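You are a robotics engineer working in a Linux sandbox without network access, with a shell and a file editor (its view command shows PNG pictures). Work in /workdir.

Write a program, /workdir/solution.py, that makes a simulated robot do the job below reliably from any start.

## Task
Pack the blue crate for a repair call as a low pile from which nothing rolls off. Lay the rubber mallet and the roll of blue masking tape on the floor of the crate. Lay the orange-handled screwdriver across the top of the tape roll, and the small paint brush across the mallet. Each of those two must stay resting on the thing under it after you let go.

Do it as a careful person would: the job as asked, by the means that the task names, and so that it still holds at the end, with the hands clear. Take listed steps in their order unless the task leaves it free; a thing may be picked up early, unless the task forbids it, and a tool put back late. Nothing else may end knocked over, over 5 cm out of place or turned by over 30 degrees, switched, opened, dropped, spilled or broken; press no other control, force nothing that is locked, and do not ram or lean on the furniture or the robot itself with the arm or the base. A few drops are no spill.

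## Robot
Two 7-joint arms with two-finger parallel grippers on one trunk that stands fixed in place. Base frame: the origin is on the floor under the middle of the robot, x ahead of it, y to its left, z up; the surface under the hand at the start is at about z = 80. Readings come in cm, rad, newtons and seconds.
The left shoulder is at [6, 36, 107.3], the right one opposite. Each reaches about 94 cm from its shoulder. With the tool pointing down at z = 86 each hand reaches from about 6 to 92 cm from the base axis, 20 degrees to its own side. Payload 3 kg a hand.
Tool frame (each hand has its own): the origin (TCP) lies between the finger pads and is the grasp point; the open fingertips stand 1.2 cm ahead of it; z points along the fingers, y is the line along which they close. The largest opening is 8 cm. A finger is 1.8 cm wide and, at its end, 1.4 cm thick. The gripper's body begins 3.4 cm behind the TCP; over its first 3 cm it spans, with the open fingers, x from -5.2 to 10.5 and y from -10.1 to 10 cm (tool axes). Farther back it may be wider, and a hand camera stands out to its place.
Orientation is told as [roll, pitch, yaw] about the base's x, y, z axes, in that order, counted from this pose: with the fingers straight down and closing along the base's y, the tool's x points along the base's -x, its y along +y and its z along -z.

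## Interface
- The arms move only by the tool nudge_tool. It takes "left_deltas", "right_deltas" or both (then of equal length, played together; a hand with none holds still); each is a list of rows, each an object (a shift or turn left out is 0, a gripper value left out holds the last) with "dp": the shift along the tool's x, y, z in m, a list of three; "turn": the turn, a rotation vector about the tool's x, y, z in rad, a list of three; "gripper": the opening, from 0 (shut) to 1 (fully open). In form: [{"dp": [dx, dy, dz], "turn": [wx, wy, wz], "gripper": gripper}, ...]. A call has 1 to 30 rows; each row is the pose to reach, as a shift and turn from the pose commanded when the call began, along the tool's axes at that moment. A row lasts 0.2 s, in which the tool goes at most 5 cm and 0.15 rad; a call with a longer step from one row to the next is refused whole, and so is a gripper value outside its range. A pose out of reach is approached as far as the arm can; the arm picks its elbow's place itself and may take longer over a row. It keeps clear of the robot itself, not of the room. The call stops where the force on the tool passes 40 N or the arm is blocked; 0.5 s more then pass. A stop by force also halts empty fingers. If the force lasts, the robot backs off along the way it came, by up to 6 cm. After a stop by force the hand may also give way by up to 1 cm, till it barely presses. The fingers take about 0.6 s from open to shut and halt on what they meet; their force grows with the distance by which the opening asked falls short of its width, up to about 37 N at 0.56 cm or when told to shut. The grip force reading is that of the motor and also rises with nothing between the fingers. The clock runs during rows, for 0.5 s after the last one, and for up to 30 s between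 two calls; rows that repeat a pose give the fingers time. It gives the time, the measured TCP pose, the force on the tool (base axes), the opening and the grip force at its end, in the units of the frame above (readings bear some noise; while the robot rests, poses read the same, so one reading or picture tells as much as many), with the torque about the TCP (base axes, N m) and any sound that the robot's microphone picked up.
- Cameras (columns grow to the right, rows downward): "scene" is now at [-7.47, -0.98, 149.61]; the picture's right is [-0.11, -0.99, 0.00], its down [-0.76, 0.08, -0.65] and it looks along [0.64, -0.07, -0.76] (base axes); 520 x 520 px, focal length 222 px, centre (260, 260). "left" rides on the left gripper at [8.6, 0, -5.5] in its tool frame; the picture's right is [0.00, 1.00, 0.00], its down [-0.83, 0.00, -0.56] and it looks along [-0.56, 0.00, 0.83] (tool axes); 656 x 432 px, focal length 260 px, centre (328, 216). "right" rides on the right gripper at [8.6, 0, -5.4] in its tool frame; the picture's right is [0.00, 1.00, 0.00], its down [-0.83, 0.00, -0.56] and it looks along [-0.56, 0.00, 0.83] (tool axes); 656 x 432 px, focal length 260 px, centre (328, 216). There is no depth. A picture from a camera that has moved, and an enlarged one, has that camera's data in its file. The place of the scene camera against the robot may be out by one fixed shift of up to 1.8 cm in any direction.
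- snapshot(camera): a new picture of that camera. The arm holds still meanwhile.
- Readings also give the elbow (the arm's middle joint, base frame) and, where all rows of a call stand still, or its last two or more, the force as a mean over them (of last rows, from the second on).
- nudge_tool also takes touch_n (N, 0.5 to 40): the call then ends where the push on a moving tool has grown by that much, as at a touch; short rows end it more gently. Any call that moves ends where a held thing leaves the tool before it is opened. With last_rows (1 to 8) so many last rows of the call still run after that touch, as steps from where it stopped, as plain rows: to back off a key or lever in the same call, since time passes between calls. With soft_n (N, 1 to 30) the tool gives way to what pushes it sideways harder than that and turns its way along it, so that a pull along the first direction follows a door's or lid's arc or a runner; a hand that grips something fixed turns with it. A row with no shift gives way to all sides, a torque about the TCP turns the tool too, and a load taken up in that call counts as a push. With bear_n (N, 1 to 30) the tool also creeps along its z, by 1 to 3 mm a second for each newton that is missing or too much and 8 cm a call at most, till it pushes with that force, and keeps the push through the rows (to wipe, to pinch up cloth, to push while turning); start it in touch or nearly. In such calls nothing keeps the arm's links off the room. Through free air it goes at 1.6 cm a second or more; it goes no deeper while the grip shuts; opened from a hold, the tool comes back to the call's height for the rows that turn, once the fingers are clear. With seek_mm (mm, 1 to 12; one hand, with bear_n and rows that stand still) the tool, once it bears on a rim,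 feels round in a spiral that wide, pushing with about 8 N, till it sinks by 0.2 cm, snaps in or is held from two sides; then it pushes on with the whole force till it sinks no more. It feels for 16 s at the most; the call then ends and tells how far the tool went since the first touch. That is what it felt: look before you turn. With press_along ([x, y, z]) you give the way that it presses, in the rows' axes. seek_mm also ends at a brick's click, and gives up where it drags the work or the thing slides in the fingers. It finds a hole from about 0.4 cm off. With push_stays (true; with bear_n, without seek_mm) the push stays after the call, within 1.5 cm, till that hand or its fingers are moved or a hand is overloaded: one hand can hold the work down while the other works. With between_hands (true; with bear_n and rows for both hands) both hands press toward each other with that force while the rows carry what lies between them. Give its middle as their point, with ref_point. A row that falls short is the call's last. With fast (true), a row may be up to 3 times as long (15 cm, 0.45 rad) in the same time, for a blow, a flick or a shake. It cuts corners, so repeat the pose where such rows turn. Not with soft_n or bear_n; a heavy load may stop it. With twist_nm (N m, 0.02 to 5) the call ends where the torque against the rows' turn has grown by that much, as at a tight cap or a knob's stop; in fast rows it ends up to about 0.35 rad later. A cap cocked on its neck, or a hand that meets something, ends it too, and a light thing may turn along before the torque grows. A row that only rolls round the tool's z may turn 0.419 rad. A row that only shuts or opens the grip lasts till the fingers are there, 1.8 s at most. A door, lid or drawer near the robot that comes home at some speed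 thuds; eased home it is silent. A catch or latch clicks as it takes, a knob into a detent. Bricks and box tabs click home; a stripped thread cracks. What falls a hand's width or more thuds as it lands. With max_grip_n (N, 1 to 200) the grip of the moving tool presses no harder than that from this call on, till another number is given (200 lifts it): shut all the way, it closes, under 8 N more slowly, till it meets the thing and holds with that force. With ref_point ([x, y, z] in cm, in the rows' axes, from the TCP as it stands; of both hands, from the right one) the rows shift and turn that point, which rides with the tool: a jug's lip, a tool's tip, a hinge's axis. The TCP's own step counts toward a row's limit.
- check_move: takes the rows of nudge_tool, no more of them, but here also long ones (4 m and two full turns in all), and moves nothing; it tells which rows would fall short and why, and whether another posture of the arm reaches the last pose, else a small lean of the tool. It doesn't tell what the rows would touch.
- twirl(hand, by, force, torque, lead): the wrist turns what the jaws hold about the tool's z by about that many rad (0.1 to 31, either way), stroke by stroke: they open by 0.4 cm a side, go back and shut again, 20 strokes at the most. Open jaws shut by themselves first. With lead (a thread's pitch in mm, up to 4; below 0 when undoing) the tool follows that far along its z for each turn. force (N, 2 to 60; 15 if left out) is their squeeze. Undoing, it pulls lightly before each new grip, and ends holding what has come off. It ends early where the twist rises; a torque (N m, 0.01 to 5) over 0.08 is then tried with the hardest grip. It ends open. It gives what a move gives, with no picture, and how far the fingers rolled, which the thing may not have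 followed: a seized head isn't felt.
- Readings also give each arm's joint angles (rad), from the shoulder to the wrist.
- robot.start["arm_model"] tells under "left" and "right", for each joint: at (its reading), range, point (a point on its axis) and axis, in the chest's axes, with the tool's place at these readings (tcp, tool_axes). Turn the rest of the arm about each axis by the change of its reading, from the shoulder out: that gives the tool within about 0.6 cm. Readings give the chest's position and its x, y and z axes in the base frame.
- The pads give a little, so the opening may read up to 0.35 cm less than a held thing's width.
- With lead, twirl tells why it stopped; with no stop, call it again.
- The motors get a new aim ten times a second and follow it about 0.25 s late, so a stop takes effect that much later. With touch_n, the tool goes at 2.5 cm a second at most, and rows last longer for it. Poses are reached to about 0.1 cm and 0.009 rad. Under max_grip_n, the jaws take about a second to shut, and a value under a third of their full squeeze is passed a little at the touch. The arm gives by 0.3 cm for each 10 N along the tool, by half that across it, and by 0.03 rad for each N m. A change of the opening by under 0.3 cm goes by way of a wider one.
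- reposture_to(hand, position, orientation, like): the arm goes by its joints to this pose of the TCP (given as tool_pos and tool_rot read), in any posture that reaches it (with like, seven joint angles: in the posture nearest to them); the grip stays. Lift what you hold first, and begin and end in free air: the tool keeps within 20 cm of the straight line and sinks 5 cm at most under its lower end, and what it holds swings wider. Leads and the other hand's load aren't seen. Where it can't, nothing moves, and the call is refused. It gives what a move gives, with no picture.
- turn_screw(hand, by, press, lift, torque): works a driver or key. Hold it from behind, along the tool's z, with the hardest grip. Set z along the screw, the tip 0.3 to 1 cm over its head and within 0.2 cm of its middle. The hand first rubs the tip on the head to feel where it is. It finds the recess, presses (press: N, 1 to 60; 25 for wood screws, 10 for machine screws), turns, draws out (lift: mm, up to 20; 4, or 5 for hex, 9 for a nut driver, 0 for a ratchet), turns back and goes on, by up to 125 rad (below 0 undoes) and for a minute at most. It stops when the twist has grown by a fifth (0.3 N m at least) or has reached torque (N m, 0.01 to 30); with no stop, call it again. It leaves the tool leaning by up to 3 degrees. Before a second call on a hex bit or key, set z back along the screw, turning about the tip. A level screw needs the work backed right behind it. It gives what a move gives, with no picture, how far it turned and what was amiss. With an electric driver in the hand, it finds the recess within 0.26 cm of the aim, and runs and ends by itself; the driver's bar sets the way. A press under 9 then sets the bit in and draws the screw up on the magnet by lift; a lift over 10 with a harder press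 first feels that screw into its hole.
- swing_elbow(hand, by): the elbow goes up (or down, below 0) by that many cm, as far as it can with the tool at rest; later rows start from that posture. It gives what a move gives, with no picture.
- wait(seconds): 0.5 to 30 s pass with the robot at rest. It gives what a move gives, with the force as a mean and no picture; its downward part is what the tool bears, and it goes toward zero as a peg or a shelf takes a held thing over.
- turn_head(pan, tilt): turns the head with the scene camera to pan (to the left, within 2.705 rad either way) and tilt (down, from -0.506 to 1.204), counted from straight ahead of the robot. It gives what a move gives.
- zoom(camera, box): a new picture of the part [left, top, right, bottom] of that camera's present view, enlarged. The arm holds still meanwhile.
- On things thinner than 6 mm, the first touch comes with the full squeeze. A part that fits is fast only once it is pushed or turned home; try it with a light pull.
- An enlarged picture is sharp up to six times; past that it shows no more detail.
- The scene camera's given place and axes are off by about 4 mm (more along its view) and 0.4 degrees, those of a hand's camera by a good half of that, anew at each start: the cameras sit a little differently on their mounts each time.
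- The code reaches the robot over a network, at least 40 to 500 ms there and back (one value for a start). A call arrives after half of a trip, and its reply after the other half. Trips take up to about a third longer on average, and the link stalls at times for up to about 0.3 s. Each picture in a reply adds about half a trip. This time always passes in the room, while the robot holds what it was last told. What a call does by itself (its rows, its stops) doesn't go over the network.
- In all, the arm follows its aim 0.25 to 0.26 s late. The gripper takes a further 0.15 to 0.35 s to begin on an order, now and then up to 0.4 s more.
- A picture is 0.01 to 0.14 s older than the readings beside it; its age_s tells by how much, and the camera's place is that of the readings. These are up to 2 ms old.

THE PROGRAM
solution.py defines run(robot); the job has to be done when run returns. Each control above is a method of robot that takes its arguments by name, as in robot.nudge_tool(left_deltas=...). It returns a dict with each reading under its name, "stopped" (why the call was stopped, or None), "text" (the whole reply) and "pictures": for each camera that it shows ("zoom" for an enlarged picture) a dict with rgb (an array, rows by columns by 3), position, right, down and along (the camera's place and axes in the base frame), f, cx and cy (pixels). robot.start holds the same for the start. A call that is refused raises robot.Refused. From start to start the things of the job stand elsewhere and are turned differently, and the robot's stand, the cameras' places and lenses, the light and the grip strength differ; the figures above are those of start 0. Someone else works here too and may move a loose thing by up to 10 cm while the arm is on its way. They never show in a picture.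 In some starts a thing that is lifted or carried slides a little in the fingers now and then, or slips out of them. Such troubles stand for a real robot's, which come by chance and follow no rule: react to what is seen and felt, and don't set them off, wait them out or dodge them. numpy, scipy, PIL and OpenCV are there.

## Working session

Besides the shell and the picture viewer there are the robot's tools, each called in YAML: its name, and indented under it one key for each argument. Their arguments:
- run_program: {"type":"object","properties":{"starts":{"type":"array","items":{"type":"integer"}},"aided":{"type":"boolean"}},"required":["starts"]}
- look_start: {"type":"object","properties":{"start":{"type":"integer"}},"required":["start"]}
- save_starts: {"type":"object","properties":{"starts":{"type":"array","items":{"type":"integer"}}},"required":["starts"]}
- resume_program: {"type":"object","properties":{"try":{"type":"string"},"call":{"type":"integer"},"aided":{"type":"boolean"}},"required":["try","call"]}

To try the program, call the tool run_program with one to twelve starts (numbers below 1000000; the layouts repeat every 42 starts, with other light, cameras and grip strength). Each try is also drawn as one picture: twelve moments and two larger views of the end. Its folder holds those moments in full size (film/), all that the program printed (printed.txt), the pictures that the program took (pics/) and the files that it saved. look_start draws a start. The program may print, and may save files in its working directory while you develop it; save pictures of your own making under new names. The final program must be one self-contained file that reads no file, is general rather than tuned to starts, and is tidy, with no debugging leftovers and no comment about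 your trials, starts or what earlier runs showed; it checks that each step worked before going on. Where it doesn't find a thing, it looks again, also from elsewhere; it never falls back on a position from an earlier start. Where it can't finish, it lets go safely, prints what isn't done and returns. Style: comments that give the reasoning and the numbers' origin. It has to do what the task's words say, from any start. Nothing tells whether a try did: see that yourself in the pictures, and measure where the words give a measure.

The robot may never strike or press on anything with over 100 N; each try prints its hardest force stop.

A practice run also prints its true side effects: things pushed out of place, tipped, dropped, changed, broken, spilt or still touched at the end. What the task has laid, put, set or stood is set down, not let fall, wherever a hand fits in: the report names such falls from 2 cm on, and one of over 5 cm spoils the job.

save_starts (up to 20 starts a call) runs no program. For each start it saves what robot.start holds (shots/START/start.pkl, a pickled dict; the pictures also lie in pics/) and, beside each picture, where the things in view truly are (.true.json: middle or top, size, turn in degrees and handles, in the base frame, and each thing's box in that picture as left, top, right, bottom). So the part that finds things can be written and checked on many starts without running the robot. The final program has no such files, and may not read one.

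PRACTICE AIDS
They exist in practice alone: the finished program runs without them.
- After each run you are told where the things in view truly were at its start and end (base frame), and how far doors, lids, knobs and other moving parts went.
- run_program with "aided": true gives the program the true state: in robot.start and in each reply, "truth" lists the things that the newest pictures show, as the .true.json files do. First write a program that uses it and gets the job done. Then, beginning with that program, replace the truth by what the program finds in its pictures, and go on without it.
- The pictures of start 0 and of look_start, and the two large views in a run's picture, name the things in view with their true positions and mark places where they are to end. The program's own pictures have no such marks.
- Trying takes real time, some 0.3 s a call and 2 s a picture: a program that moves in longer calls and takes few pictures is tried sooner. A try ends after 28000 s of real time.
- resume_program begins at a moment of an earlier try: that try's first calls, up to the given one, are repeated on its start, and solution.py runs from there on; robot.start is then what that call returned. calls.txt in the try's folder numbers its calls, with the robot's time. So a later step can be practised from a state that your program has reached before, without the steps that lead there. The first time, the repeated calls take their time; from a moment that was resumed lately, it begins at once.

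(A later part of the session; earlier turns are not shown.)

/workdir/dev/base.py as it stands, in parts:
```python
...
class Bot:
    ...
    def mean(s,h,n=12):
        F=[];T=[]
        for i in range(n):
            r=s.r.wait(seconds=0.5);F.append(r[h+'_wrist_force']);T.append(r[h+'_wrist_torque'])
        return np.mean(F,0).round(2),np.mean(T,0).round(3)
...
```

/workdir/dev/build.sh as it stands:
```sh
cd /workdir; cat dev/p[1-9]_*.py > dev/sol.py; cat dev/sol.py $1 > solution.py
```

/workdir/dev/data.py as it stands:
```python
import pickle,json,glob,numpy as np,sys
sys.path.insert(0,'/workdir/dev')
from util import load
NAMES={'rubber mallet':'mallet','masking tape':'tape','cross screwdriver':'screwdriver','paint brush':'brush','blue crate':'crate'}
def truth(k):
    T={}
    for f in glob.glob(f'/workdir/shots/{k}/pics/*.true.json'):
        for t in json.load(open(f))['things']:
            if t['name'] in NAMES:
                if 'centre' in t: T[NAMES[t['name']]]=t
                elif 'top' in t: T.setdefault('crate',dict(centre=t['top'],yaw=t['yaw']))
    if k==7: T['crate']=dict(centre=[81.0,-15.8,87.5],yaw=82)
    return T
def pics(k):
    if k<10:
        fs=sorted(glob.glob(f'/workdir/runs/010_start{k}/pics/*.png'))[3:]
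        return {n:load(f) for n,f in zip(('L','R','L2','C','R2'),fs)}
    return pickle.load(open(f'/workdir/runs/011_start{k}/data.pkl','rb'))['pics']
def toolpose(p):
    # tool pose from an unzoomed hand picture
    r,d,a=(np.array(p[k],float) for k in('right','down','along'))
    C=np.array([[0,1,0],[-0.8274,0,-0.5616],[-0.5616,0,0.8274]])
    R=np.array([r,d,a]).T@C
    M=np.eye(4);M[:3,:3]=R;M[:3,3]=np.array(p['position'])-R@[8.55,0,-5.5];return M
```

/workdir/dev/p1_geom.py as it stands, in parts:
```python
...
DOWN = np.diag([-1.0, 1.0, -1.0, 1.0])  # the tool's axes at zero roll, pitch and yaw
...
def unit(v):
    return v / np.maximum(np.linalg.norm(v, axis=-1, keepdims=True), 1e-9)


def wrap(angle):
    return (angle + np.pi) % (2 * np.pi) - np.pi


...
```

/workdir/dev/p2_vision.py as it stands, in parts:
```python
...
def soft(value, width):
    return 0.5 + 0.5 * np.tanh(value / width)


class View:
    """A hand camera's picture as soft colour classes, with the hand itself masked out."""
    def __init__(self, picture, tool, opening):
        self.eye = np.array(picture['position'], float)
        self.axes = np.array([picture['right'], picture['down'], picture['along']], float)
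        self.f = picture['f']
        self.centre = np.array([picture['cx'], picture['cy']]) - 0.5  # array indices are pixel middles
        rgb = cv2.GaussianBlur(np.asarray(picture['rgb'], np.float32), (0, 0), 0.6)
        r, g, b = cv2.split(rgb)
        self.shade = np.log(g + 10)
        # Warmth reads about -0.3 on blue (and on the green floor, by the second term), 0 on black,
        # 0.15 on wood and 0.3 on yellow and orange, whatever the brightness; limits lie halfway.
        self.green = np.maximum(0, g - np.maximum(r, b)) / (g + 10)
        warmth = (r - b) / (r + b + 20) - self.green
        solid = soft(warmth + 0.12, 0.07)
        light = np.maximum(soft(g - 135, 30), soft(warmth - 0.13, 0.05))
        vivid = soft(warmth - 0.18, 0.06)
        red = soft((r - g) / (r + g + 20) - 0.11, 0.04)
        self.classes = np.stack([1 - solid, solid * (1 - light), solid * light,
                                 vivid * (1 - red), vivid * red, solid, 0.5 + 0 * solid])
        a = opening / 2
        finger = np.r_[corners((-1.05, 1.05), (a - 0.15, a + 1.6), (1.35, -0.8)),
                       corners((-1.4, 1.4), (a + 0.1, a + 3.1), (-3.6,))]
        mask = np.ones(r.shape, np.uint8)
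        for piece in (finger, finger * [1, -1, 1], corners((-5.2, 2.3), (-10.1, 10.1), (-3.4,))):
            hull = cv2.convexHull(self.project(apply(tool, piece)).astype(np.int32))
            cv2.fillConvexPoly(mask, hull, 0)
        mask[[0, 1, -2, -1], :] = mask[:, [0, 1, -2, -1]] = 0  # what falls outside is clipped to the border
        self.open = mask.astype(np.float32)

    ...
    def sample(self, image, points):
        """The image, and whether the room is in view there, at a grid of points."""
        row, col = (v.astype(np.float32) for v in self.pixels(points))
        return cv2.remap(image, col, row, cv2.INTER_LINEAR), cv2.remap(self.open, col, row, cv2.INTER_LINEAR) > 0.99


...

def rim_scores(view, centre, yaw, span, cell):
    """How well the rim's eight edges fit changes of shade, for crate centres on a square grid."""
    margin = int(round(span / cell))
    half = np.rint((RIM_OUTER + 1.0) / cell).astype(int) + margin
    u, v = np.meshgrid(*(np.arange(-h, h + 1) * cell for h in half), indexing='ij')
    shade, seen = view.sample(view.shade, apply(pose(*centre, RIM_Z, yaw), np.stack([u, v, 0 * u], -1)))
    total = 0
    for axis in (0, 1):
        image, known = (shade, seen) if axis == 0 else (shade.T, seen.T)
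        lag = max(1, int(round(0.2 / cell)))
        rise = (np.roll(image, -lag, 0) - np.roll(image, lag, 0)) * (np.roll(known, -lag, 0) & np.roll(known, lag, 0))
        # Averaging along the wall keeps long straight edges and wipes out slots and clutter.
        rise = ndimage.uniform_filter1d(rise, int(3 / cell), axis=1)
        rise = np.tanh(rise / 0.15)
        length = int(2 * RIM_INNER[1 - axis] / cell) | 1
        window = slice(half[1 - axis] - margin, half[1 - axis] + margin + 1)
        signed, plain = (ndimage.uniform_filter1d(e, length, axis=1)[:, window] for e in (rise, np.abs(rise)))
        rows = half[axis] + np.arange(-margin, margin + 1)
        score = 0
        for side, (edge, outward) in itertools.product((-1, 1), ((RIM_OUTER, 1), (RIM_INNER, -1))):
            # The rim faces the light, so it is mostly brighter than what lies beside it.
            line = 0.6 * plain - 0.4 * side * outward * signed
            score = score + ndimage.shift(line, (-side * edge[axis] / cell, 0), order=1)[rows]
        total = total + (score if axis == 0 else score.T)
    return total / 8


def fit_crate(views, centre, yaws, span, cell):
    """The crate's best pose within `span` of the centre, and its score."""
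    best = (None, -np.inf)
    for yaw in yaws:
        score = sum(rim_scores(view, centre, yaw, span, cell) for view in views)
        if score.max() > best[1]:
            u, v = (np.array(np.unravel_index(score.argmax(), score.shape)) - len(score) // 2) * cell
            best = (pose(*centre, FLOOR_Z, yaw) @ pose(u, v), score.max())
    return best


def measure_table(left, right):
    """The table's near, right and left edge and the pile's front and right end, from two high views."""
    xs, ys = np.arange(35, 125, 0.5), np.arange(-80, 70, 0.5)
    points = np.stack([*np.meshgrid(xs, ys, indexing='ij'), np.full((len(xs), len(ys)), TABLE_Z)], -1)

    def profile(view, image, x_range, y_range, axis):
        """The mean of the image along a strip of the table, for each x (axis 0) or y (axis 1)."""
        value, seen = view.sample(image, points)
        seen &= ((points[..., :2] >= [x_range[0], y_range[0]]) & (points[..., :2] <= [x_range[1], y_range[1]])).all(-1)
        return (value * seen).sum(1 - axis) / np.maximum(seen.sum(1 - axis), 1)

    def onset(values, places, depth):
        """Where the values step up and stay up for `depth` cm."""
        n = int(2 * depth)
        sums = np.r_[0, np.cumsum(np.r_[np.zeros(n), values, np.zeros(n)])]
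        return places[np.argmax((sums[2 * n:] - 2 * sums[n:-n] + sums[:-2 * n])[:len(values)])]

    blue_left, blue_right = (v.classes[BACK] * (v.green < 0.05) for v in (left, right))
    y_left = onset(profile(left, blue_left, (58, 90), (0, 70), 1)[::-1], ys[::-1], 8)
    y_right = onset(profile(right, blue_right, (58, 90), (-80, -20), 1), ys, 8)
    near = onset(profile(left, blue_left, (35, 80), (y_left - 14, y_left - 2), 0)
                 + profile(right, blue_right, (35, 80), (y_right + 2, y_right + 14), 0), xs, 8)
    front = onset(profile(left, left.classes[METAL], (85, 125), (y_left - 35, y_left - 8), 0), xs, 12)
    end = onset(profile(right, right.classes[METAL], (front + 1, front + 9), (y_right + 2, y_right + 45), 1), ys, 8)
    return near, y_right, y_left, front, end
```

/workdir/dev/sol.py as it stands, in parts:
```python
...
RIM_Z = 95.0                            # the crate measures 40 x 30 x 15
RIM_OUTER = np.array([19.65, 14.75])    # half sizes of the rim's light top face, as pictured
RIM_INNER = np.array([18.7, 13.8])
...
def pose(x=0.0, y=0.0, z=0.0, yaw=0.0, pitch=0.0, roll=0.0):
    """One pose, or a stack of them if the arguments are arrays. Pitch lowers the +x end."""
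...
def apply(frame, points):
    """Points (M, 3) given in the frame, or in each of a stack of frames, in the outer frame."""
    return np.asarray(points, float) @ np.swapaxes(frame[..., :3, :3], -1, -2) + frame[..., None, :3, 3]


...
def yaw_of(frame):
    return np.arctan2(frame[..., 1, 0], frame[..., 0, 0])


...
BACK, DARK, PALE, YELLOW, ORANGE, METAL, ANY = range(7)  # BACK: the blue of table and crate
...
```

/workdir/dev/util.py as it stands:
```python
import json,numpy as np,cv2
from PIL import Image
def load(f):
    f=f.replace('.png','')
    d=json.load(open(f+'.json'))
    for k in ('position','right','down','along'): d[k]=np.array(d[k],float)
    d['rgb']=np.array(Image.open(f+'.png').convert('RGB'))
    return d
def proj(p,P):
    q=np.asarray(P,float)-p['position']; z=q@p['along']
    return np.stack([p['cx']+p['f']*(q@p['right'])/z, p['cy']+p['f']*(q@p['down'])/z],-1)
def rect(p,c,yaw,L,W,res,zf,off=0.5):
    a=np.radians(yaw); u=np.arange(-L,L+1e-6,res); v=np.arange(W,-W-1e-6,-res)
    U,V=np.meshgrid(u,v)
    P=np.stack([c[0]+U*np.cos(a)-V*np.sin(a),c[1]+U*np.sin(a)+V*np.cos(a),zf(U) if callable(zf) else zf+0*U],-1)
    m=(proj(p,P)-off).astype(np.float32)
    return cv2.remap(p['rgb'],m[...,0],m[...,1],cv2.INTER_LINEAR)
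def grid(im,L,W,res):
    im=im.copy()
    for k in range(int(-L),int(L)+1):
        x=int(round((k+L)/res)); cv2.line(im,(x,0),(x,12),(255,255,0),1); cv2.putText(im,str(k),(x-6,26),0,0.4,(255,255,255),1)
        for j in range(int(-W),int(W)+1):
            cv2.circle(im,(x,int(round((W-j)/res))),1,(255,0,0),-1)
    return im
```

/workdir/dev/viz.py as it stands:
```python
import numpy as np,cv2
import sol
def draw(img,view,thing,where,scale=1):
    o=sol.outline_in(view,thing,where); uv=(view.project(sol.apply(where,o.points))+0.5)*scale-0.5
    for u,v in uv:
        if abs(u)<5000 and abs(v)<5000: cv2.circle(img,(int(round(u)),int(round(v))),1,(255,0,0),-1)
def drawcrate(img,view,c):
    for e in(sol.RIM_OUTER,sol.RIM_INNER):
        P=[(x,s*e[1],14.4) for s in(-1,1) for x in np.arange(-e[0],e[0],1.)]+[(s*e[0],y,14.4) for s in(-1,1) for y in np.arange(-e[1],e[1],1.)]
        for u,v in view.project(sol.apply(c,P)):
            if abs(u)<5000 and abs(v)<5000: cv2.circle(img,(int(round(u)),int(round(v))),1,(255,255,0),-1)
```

View /tmp/m1.png

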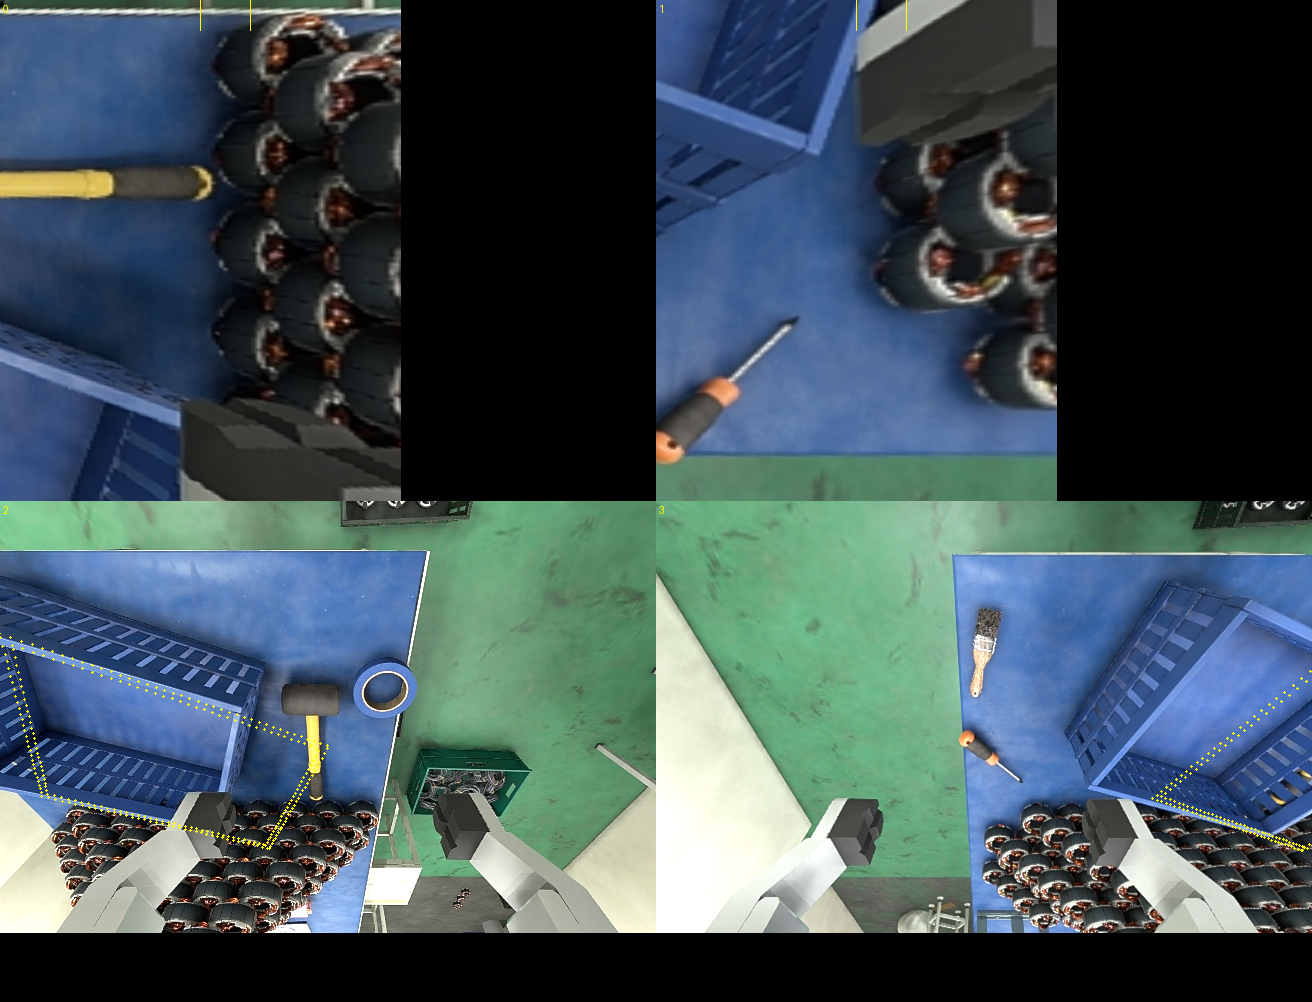

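```bash
cd /workdir; python3 - <<'EOF'
s=open('dev/p2_vision.py').read()
s=s.replace("""        self.green = np.maximum(0, g - np.maximum(r, b)) / (g + 10)
        warmth = (r - b) / (r + b + 20) - self.green
        solid = soft(warmth + 0.12, 0.07)
""","""        green = np.maximum(0, g - np.maximum(r, b)) / (g + 10)
        warmth = (r - b) / (r + b + 20) - green
        solid = soft(warmth + 0.12, 0.07)
        self.blue = (1 - solid) * (green < 0.05) * soft(b - 75, 15)  # lit blue: table, crate and tape
""")
s=s.replace("""    blue_left, blue_right = (v.classes[BACK] * (v.green < 0.05) for v in (left, right))
""","").replace("blue_left","left.blue").replace("blue_right","right.blue").replace("left.classes[METAL]","1 - left.blue").replace("right.classes[METAL]","1 - right.blue")
a=s.index("def rim_scores"); b=s.index("def fit_crate")
s=s[:a]+'''W=[0.6,0.4,0.15,0.5]
def rim_scores(view, centre, yaw, span, cell):
    """How well the rim's eight edges fit changes of shade, for crate centres on a square grid."""
    margin = int(round(span / cell))
    half = np.rint((RIM_OUTER + 1.0) / cell).astype(int) + margin
    u, v = np.meshgrid(*(np.arange(-h, h + 1) * cell for h in half), indexing='ij')
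    points = apply(pose(*centre, RIM_Z, yaw), np.stack([u, v, 0 * u], -1))
    values, seen = view.sample(np.dstack([view.shade, view.blue]), points)
    lag = max(1, int(round(0.2 / cell)))
    total = 0
    for axis in (0, 1):
        shade, blue, known = (np.swapaxes(m, 0, axis) for m in (values[..., 0], values[..., 1], seen))
        rise = (np.roll(shade, -lag, 0) - np.roll(shade, lag, 0)) * np.roll(known, -lag, 0) * np.roll(known, lag, 0)
        # Averaging along the wall keeps long straight edges and wipes out slots and clutter.
        rise = np.tanh(ndimage.uniform_filter1d(rise, int(3 / cell), axis=1) / W[2])
        length = int(2 * RIM_INNER[1 - axis] / cell) | 1
        window = slice(half[1 - axis] - margin, half[1 - axis] + margin + 1)
        signed, plain, foreign = (ndimage.uniform_filter1d(m, length, axis=1)[:, window]
                                  for m in (rise, np.abs(rise), known * (1 - blue)))
        rows = half[axis] + np.arange(-margin, margin + 1)
        score = 0
        for side in (-1, 1):
            outer, inner = side * RIM_OUTER[axis] / cell, side * RIM_INNER[axis] / cell
            # The rim is blue and faces the light, so it is mostly brighter than what lies beside it.
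            for line, offset in ((W[0] * plain - W[1] * side * signed, outer), (W[0] * plain + W[1] * side * signed, inner),
                                 (-W[3] * foreign, (outer + inner) / 2)):
                score = score + ndimage.shift(line, (-offset, 0), order=1)[rows]
        total = total + np.swapaxes(score, 0, axis)
    return total / 8


'''+s[b:]
open('dev/p2_vision.py','w').write(s)
EOF
cat dev/p[1-9]_*.py > dev/sol.py; cd dev; cat > t2.py <<'EOF'
from data import *
import sol,time
VV={}
for k in range(20):
    P=pics(k);VV[k]=[sol.View(P[n],toolpose(P[n]),8) for n in 'LR']
    for v in VV[k]: v.classes=None
print([sol.measure_table(*VV[k])[3:] for k in range(20)])
for W in eval(sys.argv[1]):
    sol.W[:]=W; out=[];errs=[]
    for k in range(20):
        t=truth(k)['crate']; good=bad=-9
        for y in np.radians(np.arange(0,180,1.5)):
            sc=sum(sol.rim_scores(v,(72,-10),y,20,0.4) for v in VV[k])
            g=(np.arange(len(sc))-len(sc)//2)*.4; u,v=np.meshgrid(g,g,indexing='ij')
            d=np.hypot(72+u*np.cos(y)-v*np.sin(y)-t['centre'][0],-10+u*np.sin(y)+v*np.cos(y)-t['centre'][1])
            ok=(d<2)&(abs((np.degrees(y)-t['yaw']+90)%180-90)<5)
            if ok.any(): good=max(good,sc[ok].max())
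            bad=max(bad,sc[~ok].max())
        out.append(good/bad)
        c2,s2=sol.fit_crate(VV[k],t['centre'][:2],np.radians(t['yaw']+np.arange(-3,3.1,0.5)),1.5,0.1)
        errs.append([np.hypot(*(c2[:2,3]-t['centre'][:2])),abs(np.degrees(sol.yaw_of(c2))-t['yaw']+90)%180-90])
    errs=np.abs(errs)
    print(W,np.round(np.sort(out)[:8],2),np.argsort(out)[:4],errs.mean(0).round(2),errs.max(0).round(2),flush=True)
EOF
(python3 t2.py "[(.6,.4,.15,1.5),(.3,.7,.15,1.5),(0,1,.15,1.5)]" > /tmp/a.txt &  python3 t2.py "[(.3,.7,.08,1.5),(0,1,.08,1.5),(.3,.7,.3,1.5)]" >/tmp/b.txt; wait); cat /tmp/a.txt; tail -3 /tmp/b.txt
```

```text
[(np.float64(100.5), np.float64(-41.0)), (np.float64(101.0), np.float64(-41.5)), (np.float64(101.0), np.float64(-30.5)), (np.float64(101.5), np.float64(-41.0)), (np.float64(101.0), np.float64(-40.5)), (np.float64(101.5), np.float64(-41.0)), (np.float64(106.5), np.float64(-41.0)), (np.float64(101.5), np.float64(-42.0)), (np.float64(100.5), np.float64(-40.5)), (np.float64(101.5), np.float64(-42.0)), (np.float64(106.0), np.float64(-40.5)), (np.float64(100.0), np.float64(-35.5)), (np.float64(106.5), np.float64(-40.5)), (np.float64(100.5), np.float64(-41.0)), (np.float64(106.5), np.float64(-36.0)), (np.float64(101.5), np.float64(-40.5)), (np.float64(101.0), np.float64(-40.5)), (np.float64(107.0), np.float64(-35.0)), (np.float64(104.5), np.float64(-35.5)), (np.float64(101.0), np.float64(-41.0))]
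(0.6, 0.4, 0.15, 1.5) [1.14 1.17 1.17 1.18 1.25 1.25 1.26 1.34] [16  0  3 11] [0.37 0.35] [0.85 1.  ]
(0.3, 0.7, 0.15, 1.5) [1.11 1.2  1.27 1.32 1.32 1.38 1.42 1.42] [ 0 16 19 11] [0.36 0.35] [0.82 1.  ]
(0, 1, 0.15, 1.5) [1.01 1.28 1.35 1.37 1.42 1.45 1.55 1.56] [ 0 19 16  5] [0.35 0.4 ] [0.78 1.5 ]
(0.3, 0.7, 0.08, 1.5) [1.05 1.14 1.2  1.24 1.28 1.3  1.32 1.39] [ 0 16 19 11] [0.35 0.4 ] [0.82 1.  ]
(0, 1, 0.08, 1.5) [0.96 1.23 1.3  1.32 1.34 1.4  1.43 1.52] [ 0 19 16  5] [0.34 0.38] [0.82 1.  ]
(0.3, 0.7, 0.3, 1.5) [1.18 1.36 1.39 1.41 1.42 1.46 1.46 1.47] [ 0 16 19  5] [0.37 0.43] [0.86 1.5 ]
```

```bash
cd /workdir; python3 - <<'EOF'
s=open('dev/p2_vision.py').read()
s=s.replace("W=[0.6,0.4,0.15,0.5]\n","").replace("/ W[2])","/ 0.25)").replace("W[0] * plain","0.3 * plain").replace("W[1] * side","0.7 * side").replace("-W[3] * foreign","-1.5 * foreign")
s=s.replace("    return near, y_right, y_left, front, end","    return near, y_right, y_left, front - 1.0, end - 1.0  # the pile's round parts bulge by about 1 cm")
open('dev/p2_vision.py','w').write(s)
EOF
cat > /tmp/ik.py <<'EOF'
import sys; sys.path.insert(0,'/workdir/dev')
import pickle,numpy as np
from sol import *
def posture(side, tools):
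    shoulder = np.array([6.0, 36.0 * side, 107.3])
    along = tools[..., :3, 2]
    flange = tools[..., :3, 3] - 20.7 * along
    forearm = unit(flange - shoulder)
    for _ in range(5):
        inward = unit(np.sum(forearm * along, -1, keepdims=True) * along - forearm)
        wrist = flange + 8.8 * inward
        span = np.linalg.norm(wrist - shoulder, axis=-1, keepdims=True)
        line = (wrist - shoulder) / span
        up = unit([0, 0, 1] - line[..., 2:] * line)
        drop = np.arccos(np.clip((span ** 2 + 39.28 ** 2 - 32.66 ** 2) / (2 * span * 39.28), -1, 1)) + 0.211
        forearm = np.cos(drop) * line - np.sin(drop) * up
    bend = np.arcsin(-np.sum(along * (np.sin(drop) * line + np.cos(drop) * up), -1))
    twist = side * np.arctan2(np.sum(np.cross(tools[..., :3, 0], inward) * along, -1), np.sum(tools[..., :3, 0] * inward, -1))
    return span[...,0],np.arccos((forearm*along).sum(-1)),bend,wrap(twist+0.785)-0.785
for k in range(10,14):
    for h,p,r,q,e in pickle.load(open(f'/workdir/runs/011_start{k}/data.pkl','rb'))['K']:
        T=pose(*p,r[2],r[1],r[0])@DOWN
        print(h,np.round(p),np.round(r,2),np.round(q,2),np.round(posture(1 if h=='left' else -1,T),2))
EOF
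cat dev/p[1-9]_*.py > dev/sol.py; python3 /tmp/ik.py
```

```text
left [ 54.  30. 118.] [ 0. -0.  0.] [ 0.11 -0.24  0.01  2.06  0.    1.32  0.12] [50.36  1.32  1.32  0.12]
right [ 54. -46. 118.] [0. 0. 0.] [-0.03 -0.23 -0.16  2.04 -0.04  1.33 -0.18] [51.    1.33  1.33 -0.21]
left [ 76.  18. 102.] [ 0.1   0.12 -0.66] [ 0.22  0.67  0.1   1.21 -0.2   1.35 -0.32] [67.05  1.34  1.31 -0.35]
left [ 45.  50. 115.] [-0. -0.  0.] [-0.13 -0.48 -0.18  2.34 -0.08  1.28 -0.26] [42.97  1.27  1.27 -0.34]
right [ 68. -20. 104.] [ 0.26 -0.09 -0.49] [0.17 0.21 0.06 1.95 0.18 0.76 0.6 ] [53.28  0.76  0.74  0.59]
right [ 70. -44. 102.] [ 0.08 -0.23  0.53] [-0.2   0.27  0.03  1.88  0.27  0.88 -0.86] [54.88  0.88  0.84 -0.87]
left [ 54.  30. 118.] [-0.  0.  0.] [ 0.18 -0.24 -0.05  2.05 -0.01  1.33  0.14] [50.8   1.33  1.33  0.13]
right [ 54. -46. 118.] [0. 0. 0.] [-0.01 -0.22 -0.18  2.04 -0.04  1.32 -0.17] [51.04  1.33  1.33 -0.21]
left [ 78.  30. 102.] [ 0.14  0.15 -0.5 ] [ 0.16  0.66 -0.04  1.22 -0.16  1.35 -0.34] [66.96  1.35  1.28 -0.33]
left [ 45.  50. 115.] [ 0.01  0.   -0.  ] [-0.08 -0.46 -0.23  2.33 -0.12  1.26 -0.26] [43.2   1.26  1.26 -0.35]
right [ 69.  -2. 104.] [-0.08 -0.16 -0.42] [ 0.42  0.54  0.16  1.4  -0.28  1.2   1.08] [64.32  1.19  1.15  1.03]
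right [ 70. -44. 102.] [-0.07 -0.1   1.28] [-0.33  0.28  0.21  1.86  0.03  0.92 -1.43] [55.41  0.93  0.92 -1.48]
left [ 54.  30. 118.] [-0. -0.  0.] [ 0.12 -0.25  0.    2.07  0.    1.32  0.12] [50.33  1.32  1.32  0.12]
right [ 54. -46. 118.] [0. 0. 0.] [-0.06 -0.22 -0.13  2.03 -0.03  1.33 -0.18] [51.27  1.33  1.33 -0.21]
left [ 78.  23. 102.] [ 0.13  0.12 -1.15] [ 0.16  0.62  0.08  1.31 -0.23  1.19 -0.85] [65.62  1.18  1.14 -0.88]
left [ 44.  50. 115.] [-0.   -0.    0.01] [-0.16 -0.48 -0.17  2.35 -0.08  1.27 -0.27] [42.78  1.27  1.27 -0.34]
right [ 70. -12. 104.] [-0.27 -0.26  0.28] [ 0.28  0.34  0.17  1.76 -0.47  0.89  0.45] [57.46  0.87  0.78  0.41]
right [ 70. -44. 102.] [ 0.02 -0.19 -0.39] [-0.11  0.25 -0.01  1.93 -0.04  0.77  0.3 ] [53.83  0.78  0.77  0.3 ]
left [ 54.  30. 118.] [ 0. -0.  0.] [ 0.09 -0.25  0.03  2.06  0.01  1.33  0.12] [50.57  1.33  1.33  0.13]
right [ 54. -46. 118.] [0. 0. 0.] [-0.08 -0.22 -0.11  2.03 -0.03  1.33 -0.18] [51.19  1.33  1.33 -0.2 ]
left [ 78.  23. 102.] [ 0.29 -0.16 -1.01] [ 0.11  0.46  0.09  1.67 -0.19  0.7  -0.67] [59.33  0.69  0.69 -0.71]
left [ 45.  50. 115.] [-0.01 -0.01  0.  ] [-0.18 -0.46 -0.15  2.33 -0.06  1.26 -0.3 ] [43.17  1.26  1.26 -0.36]
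right [ 63.  -8. 104.] [-0.08 -0.25  0.64] [ 0.25  0.18  0.22  2.   -0.11  0.72 -0.09] [51.98  0.71  0.71 -0.13]
right [ 70. -44. 102.] [-0.05 -0.18 -0.2 ] [-0.04  0.26 -0.08  1.91 -0.06  0.79  0.12] [54.18  0.8   0.79  0.14]
```

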